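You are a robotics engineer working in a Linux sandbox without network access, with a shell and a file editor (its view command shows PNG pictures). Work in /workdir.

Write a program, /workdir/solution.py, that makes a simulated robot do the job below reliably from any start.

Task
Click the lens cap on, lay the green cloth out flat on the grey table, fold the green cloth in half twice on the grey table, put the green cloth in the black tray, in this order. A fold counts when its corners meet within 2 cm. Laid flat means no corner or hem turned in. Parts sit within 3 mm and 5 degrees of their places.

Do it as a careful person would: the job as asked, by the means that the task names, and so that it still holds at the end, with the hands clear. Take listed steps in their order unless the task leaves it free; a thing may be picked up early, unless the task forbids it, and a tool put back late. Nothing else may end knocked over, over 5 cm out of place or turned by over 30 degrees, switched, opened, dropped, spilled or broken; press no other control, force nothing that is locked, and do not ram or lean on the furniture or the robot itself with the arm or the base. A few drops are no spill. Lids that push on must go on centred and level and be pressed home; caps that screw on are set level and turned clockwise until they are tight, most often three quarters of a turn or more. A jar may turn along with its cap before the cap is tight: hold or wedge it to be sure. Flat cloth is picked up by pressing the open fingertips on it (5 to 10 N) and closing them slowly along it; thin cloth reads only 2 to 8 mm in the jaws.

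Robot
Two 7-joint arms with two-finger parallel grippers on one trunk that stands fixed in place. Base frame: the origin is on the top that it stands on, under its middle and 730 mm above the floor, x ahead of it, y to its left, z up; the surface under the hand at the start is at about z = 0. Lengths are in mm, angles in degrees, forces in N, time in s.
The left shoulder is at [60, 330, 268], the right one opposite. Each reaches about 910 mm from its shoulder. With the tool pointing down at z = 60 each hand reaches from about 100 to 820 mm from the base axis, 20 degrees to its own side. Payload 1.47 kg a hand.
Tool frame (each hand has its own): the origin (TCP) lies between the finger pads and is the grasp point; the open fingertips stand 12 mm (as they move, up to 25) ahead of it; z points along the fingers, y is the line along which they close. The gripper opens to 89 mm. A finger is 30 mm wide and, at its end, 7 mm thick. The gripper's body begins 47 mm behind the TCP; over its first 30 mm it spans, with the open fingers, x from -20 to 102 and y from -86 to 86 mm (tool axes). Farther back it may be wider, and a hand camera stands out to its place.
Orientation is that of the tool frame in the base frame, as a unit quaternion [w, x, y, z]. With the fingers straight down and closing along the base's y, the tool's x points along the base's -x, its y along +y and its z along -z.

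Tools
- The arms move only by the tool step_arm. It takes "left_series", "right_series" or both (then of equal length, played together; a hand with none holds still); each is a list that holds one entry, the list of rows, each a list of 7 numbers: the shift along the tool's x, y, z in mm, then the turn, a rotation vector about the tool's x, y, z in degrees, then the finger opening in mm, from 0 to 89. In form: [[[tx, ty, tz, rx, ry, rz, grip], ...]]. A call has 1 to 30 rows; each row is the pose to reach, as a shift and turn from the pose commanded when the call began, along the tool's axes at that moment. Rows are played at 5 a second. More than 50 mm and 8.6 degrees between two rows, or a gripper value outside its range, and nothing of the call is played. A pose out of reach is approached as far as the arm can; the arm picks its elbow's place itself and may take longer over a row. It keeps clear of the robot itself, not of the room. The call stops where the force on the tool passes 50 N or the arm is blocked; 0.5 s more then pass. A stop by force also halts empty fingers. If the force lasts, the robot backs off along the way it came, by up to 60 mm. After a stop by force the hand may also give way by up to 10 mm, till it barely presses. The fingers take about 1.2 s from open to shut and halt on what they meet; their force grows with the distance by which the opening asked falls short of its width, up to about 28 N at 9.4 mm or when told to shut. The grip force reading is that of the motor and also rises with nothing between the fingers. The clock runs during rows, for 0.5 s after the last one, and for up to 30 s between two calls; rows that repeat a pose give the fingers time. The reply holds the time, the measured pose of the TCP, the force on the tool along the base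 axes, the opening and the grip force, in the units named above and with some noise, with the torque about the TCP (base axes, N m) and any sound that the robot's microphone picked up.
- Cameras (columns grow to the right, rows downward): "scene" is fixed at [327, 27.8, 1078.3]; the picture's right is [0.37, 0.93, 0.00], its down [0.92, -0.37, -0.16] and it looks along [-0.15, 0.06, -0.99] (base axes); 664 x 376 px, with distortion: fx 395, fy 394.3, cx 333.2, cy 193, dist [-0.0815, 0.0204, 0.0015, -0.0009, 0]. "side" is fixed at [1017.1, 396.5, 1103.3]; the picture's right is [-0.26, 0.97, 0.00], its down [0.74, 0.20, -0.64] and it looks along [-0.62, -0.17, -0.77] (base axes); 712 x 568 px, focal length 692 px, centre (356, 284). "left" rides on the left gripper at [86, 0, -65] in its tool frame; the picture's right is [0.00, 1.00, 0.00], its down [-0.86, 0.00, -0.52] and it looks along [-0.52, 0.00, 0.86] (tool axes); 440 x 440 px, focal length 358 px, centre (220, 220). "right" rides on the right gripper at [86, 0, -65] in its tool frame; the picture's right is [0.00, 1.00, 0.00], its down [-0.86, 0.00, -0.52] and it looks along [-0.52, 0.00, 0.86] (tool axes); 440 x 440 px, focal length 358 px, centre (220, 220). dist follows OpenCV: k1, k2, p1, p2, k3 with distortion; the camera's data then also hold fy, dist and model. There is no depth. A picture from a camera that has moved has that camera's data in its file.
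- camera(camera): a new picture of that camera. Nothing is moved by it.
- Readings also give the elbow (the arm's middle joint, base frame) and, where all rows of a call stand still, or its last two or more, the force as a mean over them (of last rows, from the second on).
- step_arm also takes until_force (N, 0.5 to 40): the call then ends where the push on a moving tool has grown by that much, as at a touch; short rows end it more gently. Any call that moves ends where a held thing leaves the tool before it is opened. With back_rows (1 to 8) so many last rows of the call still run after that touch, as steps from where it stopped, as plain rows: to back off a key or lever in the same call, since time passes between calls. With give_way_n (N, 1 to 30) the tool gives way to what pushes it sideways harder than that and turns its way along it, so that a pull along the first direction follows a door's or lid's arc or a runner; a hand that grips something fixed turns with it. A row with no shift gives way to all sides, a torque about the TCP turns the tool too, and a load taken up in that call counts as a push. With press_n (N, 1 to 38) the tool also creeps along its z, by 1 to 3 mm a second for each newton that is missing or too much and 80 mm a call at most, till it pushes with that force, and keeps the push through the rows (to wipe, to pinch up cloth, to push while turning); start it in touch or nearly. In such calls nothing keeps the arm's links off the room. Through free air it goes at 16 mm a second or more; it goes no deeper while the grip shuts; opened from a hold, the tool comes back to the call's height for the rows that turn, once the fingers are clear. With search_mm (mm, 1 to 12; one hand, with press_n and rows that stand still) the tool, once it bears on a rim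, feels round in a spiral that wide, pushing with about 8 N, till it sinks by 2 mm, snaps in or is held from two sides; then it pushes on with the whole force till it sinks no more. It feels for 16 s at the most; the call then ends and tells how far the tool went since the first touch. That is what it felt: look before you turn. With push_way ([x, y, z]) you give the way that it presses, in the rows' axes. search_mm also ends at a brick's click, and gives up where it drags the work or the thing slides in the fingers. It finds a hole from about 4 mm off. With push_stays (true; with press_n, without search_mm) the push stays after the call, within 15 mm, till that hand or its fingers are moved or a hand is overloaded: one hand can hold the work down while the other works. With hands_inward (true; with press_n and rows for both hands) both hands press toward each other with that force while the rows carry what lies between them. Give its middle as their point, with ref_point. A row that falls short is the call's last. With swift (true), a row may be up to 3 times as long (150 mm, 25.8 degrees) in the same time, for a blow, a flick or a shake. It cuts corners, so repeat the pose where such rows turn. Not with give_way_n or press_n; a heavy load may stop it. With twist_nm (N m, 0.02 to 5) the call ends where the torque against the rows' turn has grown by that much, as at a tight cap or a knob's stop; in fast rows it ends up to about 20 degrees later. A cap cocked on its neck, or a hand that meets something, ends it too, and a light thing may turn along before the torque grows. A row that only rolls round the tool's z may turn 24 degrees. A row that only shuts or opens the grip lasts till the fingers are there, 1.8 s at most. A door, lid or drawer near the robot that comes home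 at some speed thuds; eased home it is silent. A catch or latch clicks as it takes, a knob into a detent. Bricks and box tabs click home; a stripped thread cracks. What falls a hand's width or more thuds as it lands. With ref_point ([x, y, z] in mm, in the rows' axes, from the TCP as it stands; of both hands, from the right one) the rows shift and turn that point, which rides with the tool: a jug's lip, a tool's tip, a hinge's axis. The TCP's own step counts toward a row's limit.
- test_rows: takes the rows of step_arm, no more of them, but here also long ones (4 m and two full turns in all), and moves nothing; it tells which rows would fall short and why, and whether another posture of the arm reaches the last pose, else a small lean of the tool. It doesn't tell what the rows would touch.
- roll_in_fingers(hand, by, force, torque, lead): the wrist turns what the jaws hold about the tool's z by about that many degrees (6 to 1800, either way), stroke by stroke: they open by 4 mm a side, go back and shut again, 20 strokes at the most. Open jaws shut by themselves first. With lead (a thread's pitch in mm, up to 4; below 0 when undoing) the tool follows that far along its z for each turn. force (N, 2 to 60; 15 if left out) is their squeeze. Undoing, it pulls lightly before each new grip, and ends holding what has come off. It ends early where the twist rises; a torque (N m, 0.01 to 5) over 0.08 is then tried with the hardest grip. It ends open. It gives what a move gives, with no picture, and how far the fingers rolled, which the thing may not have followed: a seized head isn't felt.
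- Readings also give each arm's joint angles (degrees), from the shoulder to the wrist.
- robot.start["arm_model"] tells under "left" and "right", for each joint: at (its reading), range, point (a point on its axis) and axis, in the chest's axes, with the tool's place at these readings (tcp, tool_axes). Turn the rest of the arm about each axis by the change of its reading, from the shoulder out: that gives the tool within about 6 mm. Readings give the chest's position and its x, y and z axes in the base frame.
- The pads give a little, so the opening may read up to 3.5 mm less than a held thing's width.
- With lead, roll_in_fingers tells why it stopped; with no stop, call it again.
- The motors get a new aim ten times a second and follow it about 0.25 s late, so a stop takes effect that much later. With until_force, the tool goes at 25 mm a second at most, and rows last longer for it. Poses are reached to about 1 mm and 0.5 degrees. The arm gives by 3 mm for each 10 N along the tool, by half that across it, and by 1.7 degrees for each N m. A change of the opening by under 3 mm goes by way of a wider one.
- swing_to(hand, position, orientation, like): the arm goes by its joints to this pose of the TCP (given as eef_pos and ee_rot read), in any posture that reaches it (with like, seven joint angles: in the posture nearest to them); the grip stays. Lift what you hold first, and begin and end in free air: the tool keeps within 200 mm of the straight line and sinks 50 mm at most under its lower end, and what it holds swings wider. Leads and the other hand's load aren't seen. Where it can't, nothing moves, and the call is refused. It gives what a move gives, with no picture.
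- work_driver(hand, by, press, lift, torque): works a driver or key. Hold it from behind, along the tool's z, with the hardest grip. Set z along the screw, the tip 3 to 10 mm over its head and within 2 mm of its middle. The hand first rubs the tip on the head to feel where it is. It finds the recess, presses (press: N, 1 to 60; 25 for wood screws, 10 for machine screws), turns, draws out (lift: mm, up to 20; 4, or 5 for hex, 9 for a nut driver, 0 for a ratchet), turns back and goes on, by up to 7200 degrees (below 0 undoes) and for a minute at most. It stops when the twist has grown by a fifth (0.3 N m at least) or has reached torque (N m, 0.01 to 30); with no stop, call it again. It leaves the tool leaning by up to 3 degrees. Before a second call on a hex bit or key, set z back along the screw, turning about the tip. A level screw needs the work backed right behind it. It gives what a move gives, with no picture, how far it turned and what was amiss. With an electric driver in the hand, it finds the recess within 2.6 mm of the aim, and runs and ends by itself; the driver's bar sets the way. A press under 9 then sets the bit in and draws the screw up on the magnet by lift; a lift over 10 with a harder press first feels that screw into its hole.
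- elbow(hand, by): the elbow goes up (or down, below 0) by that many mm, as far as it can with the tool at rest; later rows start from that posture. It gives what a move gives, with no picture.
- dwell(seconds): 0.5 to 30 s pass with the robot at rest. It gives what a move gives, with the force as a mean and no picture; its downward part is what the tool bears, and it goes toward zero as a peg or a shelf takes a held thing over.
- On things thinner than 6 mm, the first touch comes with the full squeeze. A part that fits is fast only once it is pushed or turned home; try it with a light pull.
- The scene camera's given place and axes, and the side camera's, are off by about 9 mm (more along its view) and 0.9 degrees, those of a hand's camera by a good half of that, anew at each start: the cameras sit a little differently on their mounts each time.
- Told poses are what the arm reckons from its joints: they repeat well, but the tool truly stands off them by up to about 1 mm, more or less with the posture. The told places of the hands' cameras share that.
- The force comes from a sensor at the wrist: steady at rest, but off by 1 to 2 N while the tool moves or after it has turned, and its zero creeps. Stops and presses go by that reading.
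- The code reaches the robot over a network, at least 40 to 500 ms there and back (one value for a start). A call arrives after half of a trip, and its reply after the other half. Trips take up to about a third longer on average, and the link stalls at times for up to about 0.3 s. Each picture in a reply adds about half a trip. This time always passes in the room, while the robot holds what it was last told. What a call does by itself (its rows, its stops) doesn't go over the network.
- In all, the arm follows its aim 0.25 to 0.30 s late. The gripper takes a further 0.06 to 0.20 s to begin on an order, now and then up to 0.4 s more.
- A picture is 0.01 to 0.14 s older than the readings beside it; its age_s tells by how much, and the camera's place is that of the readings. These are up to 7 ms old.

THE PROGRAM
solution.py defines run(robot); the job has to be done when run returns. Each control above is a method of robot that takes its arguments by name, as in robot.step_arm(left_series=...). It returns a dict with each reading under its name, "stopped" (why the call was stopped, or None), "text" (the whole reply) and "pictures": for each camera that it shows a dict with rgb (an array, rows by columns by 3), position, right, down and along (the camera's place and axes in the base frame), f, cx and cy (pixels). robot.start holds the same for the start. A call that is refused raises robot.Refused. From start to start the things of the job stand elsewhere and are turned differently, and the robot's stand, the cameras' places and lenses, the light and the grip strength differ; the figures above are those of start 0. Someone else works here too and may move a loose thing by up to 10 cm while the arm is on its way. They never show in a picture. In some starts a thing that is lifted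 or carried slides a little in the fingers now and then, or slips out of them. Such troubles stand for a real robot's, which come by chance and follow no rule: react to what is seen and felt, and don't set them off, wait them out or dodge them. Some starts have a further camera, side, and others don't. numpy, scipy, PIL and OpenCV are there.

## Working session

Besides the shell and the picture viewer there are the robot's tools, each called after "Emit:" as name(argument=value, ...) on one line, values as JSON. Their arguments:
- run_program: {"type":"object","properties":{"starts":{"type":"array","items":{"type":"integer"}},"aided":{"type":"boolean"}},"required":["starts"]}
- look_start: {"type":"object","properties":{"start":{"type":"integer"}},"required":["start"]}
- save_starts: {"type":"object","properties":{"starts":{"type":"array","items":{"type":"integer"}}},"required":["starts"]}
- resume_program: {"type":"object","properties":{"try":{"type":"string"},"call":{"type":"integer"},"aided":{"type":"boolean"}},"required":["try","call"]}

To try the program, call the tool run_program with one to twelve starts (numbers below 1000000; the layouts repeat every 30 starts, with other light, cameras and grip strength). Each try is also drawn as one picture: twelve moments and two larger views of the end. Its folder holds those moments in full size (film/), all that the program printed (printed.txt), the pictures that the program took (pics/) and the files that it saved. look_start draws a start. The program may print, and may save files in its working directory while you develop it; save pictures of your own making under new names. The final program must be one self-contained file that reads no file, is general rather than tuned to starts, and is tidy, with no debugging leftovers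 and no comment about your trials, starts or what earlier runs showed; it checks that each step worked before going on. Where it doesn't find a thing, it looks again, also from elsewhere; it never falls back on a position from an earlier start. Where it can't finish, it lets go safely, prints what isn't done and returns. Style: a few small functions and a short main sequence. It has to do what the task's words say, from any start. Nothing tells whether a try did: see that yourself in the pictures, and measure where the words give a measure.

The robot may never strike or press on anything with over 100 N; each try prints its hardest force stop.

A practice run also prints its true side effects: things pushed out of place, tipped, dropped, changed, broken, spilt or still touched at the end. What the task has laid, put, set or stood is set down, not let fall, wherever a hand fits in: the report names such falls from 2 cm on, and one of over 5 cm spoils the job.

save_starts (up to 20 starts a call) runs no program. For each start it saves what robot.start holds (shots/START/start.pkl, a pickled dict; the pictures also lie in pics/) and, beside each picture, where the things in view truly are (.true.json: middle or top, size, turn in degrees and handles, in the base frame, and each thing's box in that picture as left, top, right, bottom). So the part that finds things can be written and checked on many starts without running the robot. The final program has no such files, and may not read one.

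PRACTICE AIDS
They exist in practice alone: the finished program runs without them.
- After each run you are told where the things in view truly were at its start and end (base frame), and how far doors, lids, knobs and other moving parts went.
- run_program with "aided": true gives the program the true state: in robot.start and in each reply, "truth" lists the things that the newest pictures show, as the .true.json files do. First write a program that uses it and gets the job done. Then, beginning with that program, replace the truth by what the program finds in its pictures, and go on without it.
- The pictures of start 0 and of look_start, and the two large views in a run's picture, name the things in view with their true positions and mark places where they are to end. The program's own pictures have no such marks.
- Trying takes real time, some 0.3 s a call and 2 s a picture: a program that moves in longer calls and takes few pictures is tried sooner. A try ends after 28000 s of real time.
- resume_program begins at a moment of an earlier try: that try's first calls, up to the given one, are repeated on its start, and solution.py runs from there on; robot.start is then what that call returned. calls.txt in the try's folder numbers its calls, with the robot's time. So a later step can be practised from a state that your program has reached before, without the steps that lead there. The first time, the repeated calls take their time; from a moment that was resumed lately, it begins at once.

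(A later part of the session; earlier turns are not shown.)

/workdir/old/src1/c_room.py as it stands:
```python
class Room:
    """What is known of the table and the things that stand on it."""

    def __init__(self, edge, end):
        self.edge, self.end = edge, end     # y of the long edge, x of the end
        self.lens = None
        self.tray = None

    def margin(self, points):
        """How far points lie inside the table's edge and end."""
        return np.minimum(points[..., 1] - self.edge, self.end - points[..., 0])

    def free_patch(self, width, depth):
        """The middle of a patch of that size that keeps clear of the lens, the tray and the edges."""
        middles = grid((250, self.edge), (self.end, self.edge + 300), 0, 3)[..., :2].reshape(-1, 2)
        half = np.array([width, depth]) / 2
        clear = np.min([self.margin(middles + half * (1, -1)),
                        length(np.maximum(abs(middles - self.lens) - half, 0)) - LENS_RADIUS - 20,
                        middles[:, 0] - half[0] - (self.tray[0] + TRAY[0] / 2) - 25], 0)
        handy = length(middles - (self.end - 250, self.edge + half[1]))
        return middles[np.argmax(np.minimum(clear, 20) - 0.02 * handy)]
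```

```bash
cd /workdir && ls && wc -l src/* && cat mk.sh && cat src/a_rig.py
```

```text
dv.py
ed.py
ex
kin.py
lf.sh
lg.py
md.py
mg.py
mk.sh
mont.py
mp.py
old
pics
runs
shots
solution.py
src
start0
t1.py
t2.py
t3.py
t4.py
t5.py
t6.py
tl.py
v
  202 src/a_rig.py
  225 src/b_see.py
  135 src/c_room.py
  104 src/d_cap.py
   65 src/dev.py
  286 src/e_cloth.py
   41 src/f_main.py
 1058 total
#!/usr/bin/env bash
# mk.sh "ROUNDS=9; ..."  : practice build
cat src/[a-f]_*.py src/dev.py > solution.py
echo >> solution.py; echo "ROUNDS=9; TRIES=1; PEEKS=True; CLOTH_TOO=True" >> solution.py; echo "$1" >> solution.py
python3 -c "import solution"
"""Cap the lens, then spread the green cloth, fold it twice and put it in the tray.

The tray takes up the part of the table that both hands reach, so it is slid aside for the
work on the cloth and slid back at the end. Everything is seen with the left hand's camera.

Places are in the table frame: the base frame turned about z until x runs along the table's
long edge, toward the end with the tray. Lengths are in mm, angles in degrees.
"""
from collections import namedtuple
from itertools import chain, permutations

import cv2
import numpy as np
from scipy import ndimage, optimize
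from scipy.spatial.transform import Rotation, Slerp

LEFT, RIGHT = HANDS = ("left", "right")
SIDE = {LEFT: 1, RIGHT: -1}
OPEN, SHUT = 89.0, 0.0
TIP = 24.5                                      # shut fingertips ahead of the TCP
CAMERA_PLACE = np.array([86.0, 0.0, -65.0])     # in the tool frame
MOUNT_PLAY = np.array([4, 4, 8, 0.4, 0.4, 0.4])  # usual shift and turn of the camera on its mount
OVERHEAD = 600.0                                # height of the camera for an overview
REACH = 705.0                                   # from the shoulder, with the tool upright
CLOTH = 312.0                                   # side of the square cloth
PINCH = 50.0                                    # opening with which cloth is pinched up
TRAY, TRAY_HEIGHT, TRAY_FLOOR = np.array([274.0, 234.0]), 30.0, 4.0
CAP_PROFILE = ((26.5, 0), (27.5, 2), (27.5, 14), (26.5, 16))        # (radius, height)
LENS_RADIUS, LENS_HEIGHT = 28.0, 54.0
RING_RADIUS, RING_HEIGHT = 27.2, 46.0           # the bright ring round the lens
SEAT = 52.0                                     # height of the cap's rim when it is home
HOVER = 70.0                                    # and when it is carried

Pose = namedtuple("Pose", "place turn grip", defaults=(None, None, None))


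class Setback(Exception):
    """A step did not work out."""


def require(condition, otherwise):
    if not condition:
        raise Setback(otherwise)


# ---------------------------------------------------------------- geometry

def unit(angle):
    return np.array([np.cos(np.radians(angle)), np.sin(np.radians(angle))])


def axes(angle):
    return np.array([unit(angle), unit(angle + 90)])


def bearing(vector):
    return np.degrees(np.arctan2(vector[1], vector[0]))


def length(vectors):
    return np.linalg.norm(vectors, axis=-1)


def wrap(angle, period=360.0):
    return (angle + period / 2) % period - period / 2


def at(point, height):
    return np.array([point[0], point[1], height], float)


def grid(low, high, height=0.0, pitch=1.0):
    """Points of a level plane, as an array indexed [y, x]."""
    x, y = np.meshgrid(np.arange(low[0], high[0], pitch), np.arange(low[1], high[1], pitch))
    return np.stack([x, y, np.full(x.shape, height)], -1)


def circle(radius, angles):
    return np.c_[radius * unit(angles).T, np.zeros(len(angles))]


def outside(offsets, size, yaw=0.0):
    """How far offsets from a rectangle's middle lie outside it; below zero within it."""
    beyond = abs(offsets @ axes(yaw).T) - np.divide(size, 2)
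    return length(np.maximum(beyond, 0)) + np.minimum(beyond.max(-1), 0)


def aim(heading, lean=0.0):
    """Tool pointing down, its camera on the side `heading`, the fingers swung that way by `lean`."""
    return Rotation.from_euler("ZYX", [heading, -lean, 180], degrees=True)


def viewpoint(target, distance, heading, slant=0.0):
    """The pose that shows `target` clear of the fingers, the line of sight swung by `slant` to `heading`."""
    turn = aim(heading, 19 + slant)
    return Pose(target - aim(heading, slant).apply([0, 0, distance]) - turn.apply(CAMERA_PLACE), turn)


# ---------------------------------------------------------------- the robot

class Rig:
    """The robot and its newest readings, in the table frame."""

    def __init__(self, robot):
        self.robot = robot
        self.state = dict(robot.start)
        self.grip = {hand: min(OPEN, self.gap(hand)) for hand in HANDS}
        self.camera_error = np.zeros(6)         # shift and turn of the camera on its mount
        self.use_frame(0.0)

    def use_frame(self, yaw):
        self.frame = Rotation.from_euler("z", -yaw, degrees=True)
        self.ahead = wrap(-yaw)
        self.shoulder = {hand: self.frame.apply([60, SIDE[hand] * 330, 0])[:2] for hand in HANDS}
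        self.rest = Pose(at(self.shoulder[RIGHT] + 330 * unit(self.ahead), 300), aim(self.ahead))

    def call(self, tool, **arguments):
        try:
            reply = getattr(self.robot, tool)(**arguments)
        except self.robot.Refused as refusal:
            raise Setback(f"{tool} was refused: {refusal}") from refusal
        self.state.update(reply)
        return reply

    def place(self, hand):
        return self.frame.apply(self.state[hand + "_eef_pos"])

    def turn(self, hand):
        return self.frame * Rotation.from_quat(np.roll(self.state[hand + "_ee_rot"], -1))

    def gap(self, hand):
        return self.state[hand + "_finger_gap"]

    def holds(self, hand):
        return self.gap(hand) > (0.6 if self.grip[hand] == SHUT else self.grip[hand] + 8)

    def facing(self, point):
        return self.ahead + wrap(bearing(point[:2] - self.shoulder[LEFT]) - self.ahead)

    def view(self, picture):
        return View(picture, self.frame, self.camera_error)

    def look(self):
        return self.view(self.call("camera", camera=LEFT)["pictures"][LEFT])

    def series(self, waypoints):
        """The rows for waypoints, each of which gives a Pose by hand."""
        series = {}
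        for hand in waypoints[0]:
            place, back = self.place(hand), self.turn(hand).inv()
            series[hand + "_series"] = [[
                np.r_[back.apply(pose.place - place), (back * pose.turn).as_rotvec(degrees=True),
                      np.clip(pose.grip, SHUT, OPEN)].tolist() for pose in (poses[hand] for poses in waypoints)]]
        return series

    def sample(self, waypoints, step, least):
        """Cut the ways between waypoints into steps. What a Pose leaves out stays as it was."""
        last = {hand: Pose(self.place(hand), self.turn(hand), self.grip[hand]) for hand in waypoints[0]}
        for poses in waypoints:
            goal = {hand: Pose(*(old if new is None else new for old, new in zip(last[hand], poses[hand])))
                    for hand in poses}
            shift = {hand: goal[hand].place - last[hand].place for hand in poses}
            spin = {hand: (last[hand].turn.inv() * goal[hand].turn).as_rotvec() for hand in poses}
            count = np.ceil(max(max(least, length(shift[hand]) / step, np.degrees(length(spin[hand])) / 7.8)
                                for hand in poses))
            for t in np.arange(1, count + 1) / count:
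                yield {hand: Pose(last[hand].place + t * shift[hand],
                                  last[hand].turn * Rotation.from_rotvec(t * spin[hand]),
                                  (1 - t) * last[hand].grip + t * goal[hand].grip) for hand in poses}
            last = goal

    def move(self, *waypoints, step=45.0, least=1, **options):
        """Take the hands through the waypoints together; tells whether they arrived."""
        while True:
            steps = list(self.sample(waypoints, step, least))
            steps, waypoints, step, least = steps[:30], steps[30:], 49.0, 1
            stopped = self.call("step_arm", **self.series(steps), **options)["stopped"]
            self.grip.update({hand: pose.grip for hand, pose in steps[-1].items()})
            if stopped or not waypoints:
                return not stopped and all(length(self.place(hand) - pose.place) < 8
                                           for hand, pose in steps[-1].items())

    def go(self, hand, *poses, **options):
        return self.move(*({hand: pose} for pose in poses), **options)

    def can_go(self, hand, *poses):
        return "fall short" not in self.call("test_rows", **self.series([{hand: pose} for pose in poses]))["text"]

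    def rise(self, height=130.0, hands=HANDS):
        low = {hand: Pose(at(self.place(hand), height)) for hand in hands if self.place(hand)[2] < height - 5}
        if low:
            self.move(low)

    def swing(self, hand, pose):
        """Go to a pose in free air by the joints, ending elbow up with the wrist mid-range."""
        back = self.frame.inv()
        facing = wrap(bearing(pose.place[:2] - self.shoulder[hand]) - self.ahead)
        self.call("swing_to", hand=hand, position=back.apply(pose.place).tolist(),
                  orientation=np.roll((back * pose.turn).as_quat(), 1).tolist(),
                  like=[float(-SIDE[hand] * facing), -20.0, 0.0, 120.0, 0.0, 80.0, 0.0])
```

```bash
cd /workdir && cat src/b_see.py
```

```text
# ---------------------------------------------------------------- pictures

class View:
    """A picture with its geometry, put right by the error of the camera's mount."""

    def __init__(self, picture, frame, error):
        self.picture = picture
        self.rgb = np.asarray(picture["rgb"], np.float32)
        told = frame.apply([picture[key] for key in ("right", "down", "along")])
        self.place = frame.apply(picture["position"]) + error[:3] @ told
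        self.axes = Rotation.from_rotvec(error[3:], degrees=True).as_matrix() @ told

    def project(self, points):
        local = (points - self.place) @ self.axes.T
        centre = np.array([self.picture["cx"], self.picture["cy"]]) - 0.5
        return centre + self.picture["f"] * local[..., :2] / np.maximum(local[..., 2:], 1.0)

    def colours(self, points):
        """The colours seen at a 2-d array of points; NaN outside the picture."""
        pixels = self.project(points).astype(np.float32)
        return cv2.remap(self.rgb, pixels[..., 0], pixels[..., 1], cv2.INTER_LINEAR, borderValue=(np.nan,) * 3)

    def shades(self, points):
        """Log brightness at a 2-d array of points; NaN where the cloth hides them."""
        rgb = self.colours(points)
        return np.where(is_green(rgb), np.nan, np.log(rgb.mean(-1) + 15))


def is_green(rgb):
    red, green, blue = np.moveaxis(rgb, -1, 0)
    return (green > 1.3 * red + 3) & (green > 1.2 * blue + 3)


def largest_outline(mask):
    outlines, _ = cv2.findContours(mask.astype(np.uint8), cv2.RETR_EXTERNAL, cv2.CHAIN_APPROX_NONE)
    return max(outlines, key=cv2.contourArea)[:, 0] if outlines else None


def find_cap(view, near, within, free=2):
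    """The middle of the red cap's lower rim, from its silhouette; None if it is not that near.

    With three `free` coordinates only the silhouette's upper part is used, as fingers may hide the rest.
    """
    red, green, blue = np.moveaxis(cv2.GaussianBlur(view.rgb, (0, 0), 0.7), -1, 0)
    excess = red - np.maximum(green, blue)
    labels, _ = ndimage.label((excess > 0.42 * red + 5) & (green < 1.3 * blue + 12))
    shell = np.concatenate([circle(radius, np.arange(0, 360, 4)) + (0, 0, z) for radius, z in CAP_PROFILE])
    ways = unit(np.arange(-200, 21, 10) if free == 3 else np.arange(0, 360, 15))
    area = cv2.contourArea(cv2.convexHull(view.project(near + shell).astype(np.float32)))
    for label in 1 + np.flatnonzero(np.bincount(labels.ravel())[1:] > 0.3 * area):
        blob = labels == label
        mask = ndimage.binary_dilation(blob, iterations=3) & (excess > 0.35 * np.median(excess[blob]))
        extent = (largest_outline(mask) @ ways).max(0) + 0.3
        fit = optimize.least_squares(lambda p: (view.project(np.r_[p, near[free:]] + shell) @ ways).max(0) - extent,
                                     near[:free], loss="soft_l1", f_scale=0.7)
        whole = mask[1:-1, 1:-1].sum() == mask.sum()
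        if whole and np.median(abs(fit.fun)) < 0.6 + 0.02 * area ** 0.5 and length(fit.x - near[:free]) < within:
            return np.r_[fit.x, near[free:]]
    return None


def find_lens(view, room):
    """The foot of the lens, by its dark front rim with the lighter table all round; None if it is not in view."""
    feet = grid(view.place[:2] - 400, view.place[:2] + 400, 0, 2)
    table, top = view.shades(feet), view.shades(feet + (0, 0, LENS_HEIGHT))

    def around(shade, radius):
        steps = np.round(circle(radius / 2, np.arange(0, 360, 15))).astype(int)
        return np.array([np.roll(shade, (y, x), (0, 1)) for x, y, _ in steps])

    beside = np.fmax(around(table, LENS_RADIUS + 7), around(top, LENS_RADIUS + 7))
    score = np.sort(np.nan_to_num(beside - around(top, LENS_RADIUS - 3.5)), 0)[1:4].mean(0)
    score[(room.margin(feet) < 10) | (room.off_tray(feet[..., :2]) < 10) | (length(feet) < 110)] = 0
    foot = feet.reshape(-1, 3)[score.argmax()]
    LOG('lens', foot.round(), score.max().round(2), score[length(feet - foot) > 50].max().round(2))
    return foot if score.max() > 0.28 else None


def find_ring(view, near, within):
    """The middle of the bright ring round the lens, from close by; None if it is not that near."""
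    arc = circle(RING_RADIUS, bearing(view.place[:2] - near[:2]) + np.linspace(-62, 62, 49))

    def contrast(middles):
        below, on, above = (view.shades(middles[:, None] + arc + (0, 0, z)) for z in (-3.5, 0, 3.5))
        return np.nan_to_num(on - np.maximum(below, above)).mean(1)

    def off_ring(middle, rays):
        return length(view.place + rays * (middle[2] - view.place[2]) / rays[:, 2:] - middle) - RING_RADIUS

    middles = grid(near[:2] - within, near[:2] + within, RING_HEIGHT).reshape(-1, 3)
    middle = middles[np.argmax(contrast(middles))]
    across = np.outer(np.linspace(-4, 4, 41), (0, 0, 1))
    for _ in range(6):
        shade = np.nan_to_num(view.colours(middle + arc[:, None] + across).mean(-1))
        weight = np.maximum(shade - (shade.max(1) + shade.min(1))[:, None] / 2, 1e-6)
        crest = middle + arc + weight @ across / weight.sum(1)[:, None]
        middle = optimize.least_squares(off_ring, middle, args=(crest - view.place,), loss="cauchy", f_scale=0.3).x
    return middle if contrast(middle[None])[0] > 0.4 and abs(middle[2] - RING_HEIGHT) < 16 else None


def find_tray(view, near):
    """(x, y, yaw) of the dark rectangle of the tray's rim."""
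    ends = np.array([(1, 1), (-1, 1), (-1, -1), (1, -1)])
    rim = np.concatenate([np.linspace(a, b, 20)[2:-2] for a, b in zip(ends, np.roll(ends, -1, 0))])

    def best_fit(middle, within, yaws, band):
        middles = grid(middle - within, middle + within, TRAY_HEIGHT, within / 20).reshape(-1, 1, 3)
        out, dark = (np.array([view.shades(middles + (rim * TRAY / 2 + step * np.trunc(rim)) @ axes(yaw) @ np.eye(2, 3))
                               for yaw in yaws]) for step in (band, -band))
        scores = np.clip(np.nan_to_num(out - dark), -0.3, 1.2).mean(-1)
        row, column = np.unravel_index(scores.argmax(), scores.shape)
        return at(middles[column, 0], wrap(yaws[row], 180)), scores.max()

    tray, _ = best_fit(near[:2], 200, np.arange(-90, 90, 6), 12)
    tray, score = best_fit(tray[:2], 40, tray[2] + np.r_[-6:7, 84:97], 3)
    LOG('tray', tray.round(1), round(score, 2))
    require(score > 0.2, "the tray is not in sight")
    return tray


def find_table(views, middle):
    """(yaw, y of the edge, x of the end) of the table's corner, which is greyer than the floor."""
    points = grid(middle - 340, middle + 340, 0, 4)
    rgb = np.array([view.colours(points) for view in views])
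    tint = np.log(rgb + 5) @ (-0.5, 1, -0.5)
    usable = (rgb.mean(-1) > 0.45 * np.nanmedian(rgb)) & (abs(tint) < 0.2) & (length(points[..., :2] - middle) < 340)
    places = np.broadcast_to(points[..., :2], usable.shape + (2,))[usable] - middle
    tint = np.clip(tint[usable] - np.percentile(tint[usable], 30), 0, 0.06)
    angles, steps = np.arange(0, 360, 0.5), []
    for angle in angles:
        bins = ((places @ unit(angle) + 340) / 2).astype(int)
        profile = np.bincount(bins, tint, 340) / (np.bincount(bins, None, 340) + 20)
        steps.append(ndimage.gaussian_filter1d(profile, 2, order=1))
    best, offsets = np.max(steps, 1), 2 * np.argmax(steps, 1) - 339 + middle @ unit(angles)
    end = np.argmax(np.minimum(best, np.roll(best, 180)) + 0.5 * (best + np.roll(best, 180)))
    return angles[end], 4 - offsets[end - 180], offsets[end] - 4


class Cloth:
    """The cloth's outline on the table, as one overview shows it."""

    def __init__(self, view, height=2.0):
        self.origin = np.round(view.place[:2]) - 380
        image = view.colours(grid(self.origin, self.origin + 760, height))
        self.image = image  # DEV
        mask = ndimage.binary_opening(is_green(cv2.GaussianBlur(image, (0, 0), 0.8)))
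        pixels = largest_outline(ndimage.binary_closing(mask, iterations=2))
        require(pixels is not None and cv2.contourArea(pixels) > 4000, "the cloth is not in sight")
        if cv2.contourArea(pixels, oriented=True) < 0:
            pixels = pixels[::-1].copy()
        self.mask = cv2.fillPoly(np.zeros(mask.shape, np.float32), [pixels], 1.0)
        self.outline = pixels + self.origin         # runs anticlockwise
        self.middle = np.argwhere(self.mask).mean(0)[::-1] + self.origin
        self.spread = self.mask.sum() / CLOTH ** 2
        roughness = self.roughness(np.nan_to_num(np.log(image[..., 1] + 5)))
        bends = {int(np.argmin(length(pixels - bend))) for bend in cv2.approxPolyDP(pixels, 4, True)[:, 0]}
        # For each bend of the outline: how much it looks like one of the cloth's own corners, 0 to 1.
        self.bends = {k: self.squareness(k) / (1 + (roughness[pixels[k, 1], pixels[k, 0]] / 0.022) ** 2)
                      for k in bends}

    def roughness(self, shade):
        """How much the shading varies round each point, as it does over creases."""
        core = ndimage.binary_erosion(self.mask, iterations=4).astype(np.float32)

        def blur(values, sigma):
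            return cv2.GaussianBlur(values * core, (0, 0), sigma) / (cv2.GaussianBlur(core, (0, 0), sigma) + 1e-6)

        return blur(np.hypot(*np.gradient(blur(shade, 2))), 22)

    def squareness(self, index):
        """1 where the outline makes a crisp right angle, falling to 0 for other shapes."""
        arms, misfit = np.roll(self.outline, -index, 0) - self.outline[index], 0.0
        for reach, usual, tolerance in ((14, 100, 24), (45, 94, 16), (70, 93, 35)):
            far = arms[length(arms) >= min(reach, length(arms).max())]
            misfit += (((bearing(far[-1]) - bearing(far[0])) % 360 - usual) / tolerance) ** 2
        return np.exp(-misfit)

    def cover(self, points):
        return ndimage.map_coordinates(self.mask, np.moveaxis(points - self.origin, -1, 0)[::-1], order=1)

    def stretch(self, first, last):
        """The outline from one index on to another."""
        return np.roll(self.outline, -first, 0)[:(last - first) % len(self.outline) + 1]

    def quadrangle(self):
        """Corners of the four straight sides that fit the outline best, anticlockwise."""
        corners = cv2.boxPoints(cv2.minAreaRect(self.outline.astype(np.float32))).astype(float)
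        for _ in range(3):
            sides = np.roll(corners, -1, 0) - corners
            offsets = self.outline[:, None] - corners
            share = (offsets * sides).sum(-1) / length(sides) ** 2
            nearest = np.argmin(length(offsets - np.clip(share, 0, 1)[..., None] * sides), 1)
            lines = []
            for k in range(4):
                points = self.outline[(nearest == k) & (abs(share[:, k] - 0.5) < 0.46)]
                if len(points) < 10:
                    return corners
                dx, dy, x, y = cv2.fitLine(points.astype(np.float32), cv2.DIST_HUBER, 0, 0.01, 0.01).ravel()
                lines.append([dy, -dx, dx * y - dy * x])
            meets = np.cross(np.roll(lines, 1, 0), lines)
            if abs(meets[:, 2]).min() < 0.5:
                return corners
            corners = meets[:, :2] / meets[:, 2:]
        return corners

    def is_rectangle(self, short, long, slack):
        """Whether the outline is a rectangle with sides in those ranges, to within `slack`."""
        corners = self.quadrangle()
        sides = np.sort(length(np.roll(corners, -1, 0) - corners))
        cut_off = length(self.outline[:, None] - corners).min(0).max()
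        stray = max(abs(cv2.pointPolygonTest(corners.astype(np.float32), point.tolist(), True))
                    for point in self.outline)
        LOG('rect', sides.round().astype(int).tolist(), round(cut_off), round(stray))
        return (short[0] < sides[0] and sides[1] < short[1] and long[0] < sides[2] and sides[3] < long[1]
                and max(cut_off, stray) < slack)

    def side_middles(self, way):
        """The middles of the two sides that face along and against `way`."""
        corners = self.quadrangle()
        middles = (corners + np.roll(corners, -1, 0)) / 2
        across = middles - np.roll(middles, 2, 0)
        k = np.argmax(across @ unit(way) / length(across))
        return middles[k], middles[k - 2]
```

```bash
cd /workdir && cat src/c_room.py src/d_cap.py
```

```text
# ---------------------------------------------------------------- the table and what stands on it

class Room:
    """What is known of the table and the things on it."""

    def __init__(self, edge, end, tray):
        self.edge, self.end = edge, end     # y of the long edge, x of the end
        self.tray = tray
        self.tray_home = None
        self.lens = None

    def margin(self, points):
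        """How far points lie inside the table's edge and end."""
        return np.minimum(points[..., 1] - self.edge, self.end - points[..., 0])

    def off_tray(self, points):
        return outside(points - self.tray[:2], TRAY, self.tray[2])

    def off_lens(self, middles, size, yaw=0.0):
        """How far rectangles with those middles keep off the lens."""
        return outside(self.lens[:2] - middles, size, yaw) - LENS_RADIUS

    def free_patch(self, width, depth=CLOTH):
        """The middle of a patch of that size that keeps clear of the lens, the tray and the edges."""
        middles = grid((self.end - 400, self.edge), (self.end, self.edge + 300), 0, 3)[..., :2].reshape(-1, 2)
        clear = np.min([self.margin(middles + (width / 2, -depth / 2)),
                        (self.off_lens(middles, (width, depth + 40)) - 10) / 2,
                        middles[:, 0] - width / 2 - (self.tray[0] + TRAY[0] / 2) - 15], 0)
        handy = length(middles - (self.end - 200, self.edge + depth / 2))
        return middles[np.argmax(np.minimum(clear, 10) - 0.02 * handy)]


def lookouts(rig):
    """Overviews from one place after another in front of the left arm."""
    for turn, radius in ((10, 280), (-40, 280), (35, 300), (-20, 430), (-75, 300), (-10, 240)):
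        heading = rig.ahead + turn
        rig.swing(LEFT, viewpoint(at(rig.shoulder[LEFT] + radius * unit(heading), 0), OVERHEAD, heading, -8))
        yield rig.look()


def first_found(views, find, what):
    for view in views:
        try:
            found = find(view)
        except Setback:
            continue
        if found is not None:
            return found
    raise Setback(f"{what} is nowhere to be seen")


def mount_error(frame, *marks):
    """The error of the camera's mount that makes views agree. Each mark is a list of (view, place seen)."""
    def misfit(guess):
        rays = [View(view.picture, frame, guess[:6]).project(at(place, seen[2])) - view.project(seen)
                for place, sightings in zip(guess[6:].reshape(-1, 2), marks) for view, seen in sightings]
        return np.r_[guess[:6] / MOUNT_PLAY, np.ravel(rays) / 0.3]

    fit = optimize.least_squares(misfit, np.r_[np.zeros(6), np.ravel([sightings[0][1][:2] for sightings in marks])])
    LOG('mount', fit.x.round(2), (0.3 * fit.fun[6:]).round(1))
    require(abs(fit.fun).max() < 6, "the views don't agree")
    return fit.x[:6]


def explore(rig):
    """Look round: find the cloth, the table's corner beside it and the tray, and calibrate the camera."""
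    rig.use_frame(0.0)
    rig.camera_error = np.zeros(6)
    rig.swing(RIGHT, rig.rest)
    further = lookouts(rig)
    around = [next(further), next(further)]
    middle = first_found(chain(around[::-1], further), Cloth, "the cloth").middle
    above = []
    for turn in (-80, -15, 55):
        rig.go(LEFT, viewpoint(at(middle, 0), OVERHEAD, rig.facing(middle) + turn))
        above.append(rig.look())
    caps = ((view, find_cap(view, at(view.place, 0), 700)) for view in around + above)
    marks = [(view, at(Cloth(view).middle, 2)) for view in above], [pair for pair in caps if pair[1] is not None]
    rig.camera_error = mount_error(rig.frame, *filter(None, marks))
    yaw, edge, end = find_table([rig.view(view.picture) for view in above], middle)
    LOG('table', yaw, round(edge), round(end))
    rig.use_frame(yaw)
    view = rig.view(above[1].picture)
    room = Room(edge, end, find_tray(view, view.place))
    require(min(room.margin(np.array([room.tray[:2], *rig.shoulder.values()]))) > 0, "the table's edges are unclear")
    return room


def overview(rig, room, x=None):
    """Look down on the strip along the table's edge, with the right hand out of the way."""
    rig.rise()
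    above = viewpoint(np.array([room.end - 280 if x is None else x, room.edge + 160, 0]), OVERHEAD, -90)
    rig.move({LEFT: above._replace(grip=OPEN), RIGHT: rig.rest})
    view = rig.look()
    cap = find_cap(view, at(room.lens, SEAT), 150)
    if cap is not None:
        room.lens = cap
    return view


def slide_tray(rig, room, route):
    """Take the tray by its near wall and slide it through the places (x, y, yaw) of the route."""
    def on_wall(tray, height=36.0):
        return Pose(at(tray[:2] + (-30, -TRAY[1] / 2 + 1) @ axes(tray[2]), height), aim(tray[2]))

    require(rig.go(RIGHT, on_wall(room.tray, 130)._replace(grip=30), on_wall(room.tray, 62))
            and rig.go(RIGHT, on_wall(room.tray), until_force=8), "the fingers don't get down to the tray's wall")
    rig.go(RIGHT, Pose(grip=SHUT))
    require(rig.holds(RIGHT), "the fingers missed the tray's wall")
    rig.go(RIGHT, *map(on_wall, route), step=25)
    rig.go(RIGHT, Pose(grip=24))
    room.tray = find_tray(overview(rig, room, max(route[-1][0], 300)), route[-1])
    require(length(room.tray[:2] - route[-1][:2]) < 20 and abs(room.tray[2] - route[-1][2]) < 8,
            "the tray didn't come along")


def tray_lane(room):
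    """The y along which the tray passes the lens."""
    return np.clip(room.lens[1] - TRAY[1] / 2 - LENS_RADIUS - 20, room.edge + 40, room.edge + 90)


def park_tray(rig, room):
    x, _, yaw = room.tray = find_tray(overview(rig, room), room.tray)
    if room.tray_home is None:
        room.tray_home = room.tray
    lane = tray_lane(room)
    slide_tray(rig, room, np.array([(x, lane, yaw / 2), (x - 60, lane, 0), (room.end - 535, lane, 0)]))


def return_tray(rig, room):
    room.tray = find_tray(overview(rig, room, max(room.tray[0], 300)), room.tray)
    (x, _, yaw), lane = room.tray_home, tray_lane(room)
    slide_tray(rig, room, np.array([(x - 60, lane, 0), (x, lane, yaw / 2), room.tray_home]))


# ---------------------------------------------------------------- the lens cap

def go_round(rig, pose):
    """Take the left hand to a pose in an arc round its shoulder."""
    shoulder = rig.shoulder[LEFT]
    ends = [(length(place[:2] - shoulder), rig.facing(place), place[2], t)
            for t, place in enumerate((rig.place(LEFT), pose.place))]
    turn = Slerp([0, 1], Rotation.concatenate([rig.turn(LEFT), pose.turn]))
    require(rig.go(LEFT, *(Pose(at(shoulder + radius * unit(angle), height), turn(t), pose.grip)
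                           for radius, angle, height, t in np.linspace(*ends, 7)[1:])), "the left hand is held up")


def close_look(rig, target):
    go_round(rig, viewpoint(target, 200, rig.facing(target), -52))
    return rig.look()


def on_cap(foot, heading, lean):
    """The pose that has a cap, standing at `foot`, between the fingertips."""
    turn = aim(heading, lean)
    return Pose(foot + at(-8 * unit(heading), 9) - turn.apply([0, 0, 21.5]), turn)


def locate_lens(rig, room):
    def find(view):
        foot = find_lens(view, room)
        return None if foot is None else find_ring(close_look(rig, at(foot, RING_HEIGHT)), foot, 25)

    rig.rise(170, [LEFT])
    room.lens = first_found(lookouts(rig), find, "the lens")


def locate_cap(rig):
    def find(view):
        foot = find_cap(view, at(view.place, 0), 700)
        return None if foot is None else find_cap(close_look(rig, at(foot, 16)), foot, 25)

    return first_found(lookouts(rig), find, "the cap")


def take_cap(rig, room, cap, lean):
    """Pick the cap up, from the side that leaves the hand the most room."""
    def room_for_hand(heading):
        return min(room.off_lens(cap[:2] + 45 * unit(heading), (140, 140), heading),
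                   max(room.off_tray(cap[:2] + 110 * unit(heading)) - 10, 0), 20) - abs(heading - rig.facing(cap)) / 4

    headings = sorted(rig.facing(cap) + np.arange(-75, 76, 15), key=room_for_hand, reverse=True)
    grasps = (on_cap(cap, heading, lean)._replace(grip=74) for heading in headings)
    grasp = next((pose for pose in grasps if rig.can_go(LEFT, pose)), None)
    require(grasp is not None, "the cap is out of reach")
    above = grasp._replace(place=grasp.place + (0, 0, HOVER))
    go_round(rig, above)
    require(find_cap(rig.look(), cap, 12) is not None, "the cap has been moved")
    rig.go(LEFT, grasp, step=25)
    rig.go(LEFT, Pose(grip=40))
    rig.go(LEFT, Pose(above.place), step=25)
    require(abs(rig.gap(LEFT) - 54) < 4, "the cap is not in the fingers")


def centre_cap(rig, room):
    """Bring the held cap just over the lens, both seen in the same picture; tells whether they are apart."""
    for _ in range(5):
        view = rig.look()
        cap = find_cap(view, rig.place(LEFT) - (0, 0, 28), 30, free=3)
        ring = find_ring(view, room.lens, 20)
        LOG('centre', cap, ring)
        require(cap is not None and ring is not None, "the cap and the lens are not both in sight")
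        offset = ring + (0, 0, SEAT - RING_HEIGHT + 11) - cap
        if length(offset[:2]) < 1.5 and offset[2] > 8:
            return False
        if length(offset[:2]) < 0.6:
            return True
        rig.go(LEFT, Pose(rig.place(LEFT) + offset), least=2)
    raise Setback("the cap won't line up with the lens")


def press_cap_home(rig, room, lean):
    """Set the held cap on the lens and press until it clicks, or proves fast when lifted."""
    go_round(rig, on_cap(at(room.lens, HOVER), rig.facing(room.lens), lean))
    down = rig.turn(LEFT).inv().apply([0, 0, -1]).tolist()
    for _ in range(3):
        apart = centre_cap(rig, room)
        for push in ({"press_n": 6}, {"press_n": 20}, {"press_n": 34}, {"press_n": 34, "search_mm": 3}):
            rig.go(LEFT, Pose(), least=4, push_way=down, **push)
            if not apart or "heard: snap" in rig.state["text"]:
                return
        rig.go(LEFT, Pose(rig.place(LEFT) + (0, 0, 12)), least=3)
    raise Setback("the cap won't click")


def cap_lens(rig, room):
    locate_lens(rig, room)
    if not rig.holds(LEFT):
        cap = locate_cap(rig)
        nearest = length(np.array([cap[:2], room.lens[:2]]) - rig.shoulder[LEFT]).min()
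        take_cap(rig, room, cap, np.interp(nearest, (100, 140), (-33, -25)))    # the wrist needs the room
    press_cap_home(rig, room, -rig.turn(LEFT).as_euler("ZYX", degrees=True)[1])
    rig.go(LEFT, Pose(), Pose(grip=74), least=2)
    rig.rise(140, [LEFT])
    view = close_look(rig, at(room.lens, RING_HEIGHT))
    LOG('capped', find_cap(view, at(room.lens, SEAT), 30), find_ring(view, room.lens, 20), SPY.T.get('lens cap'), SPY.T.get('camera lens'))
    require(find_cap(view, at(room.lens, SEAT), 15) is not None, "the cap didn't stay on the lens")
```

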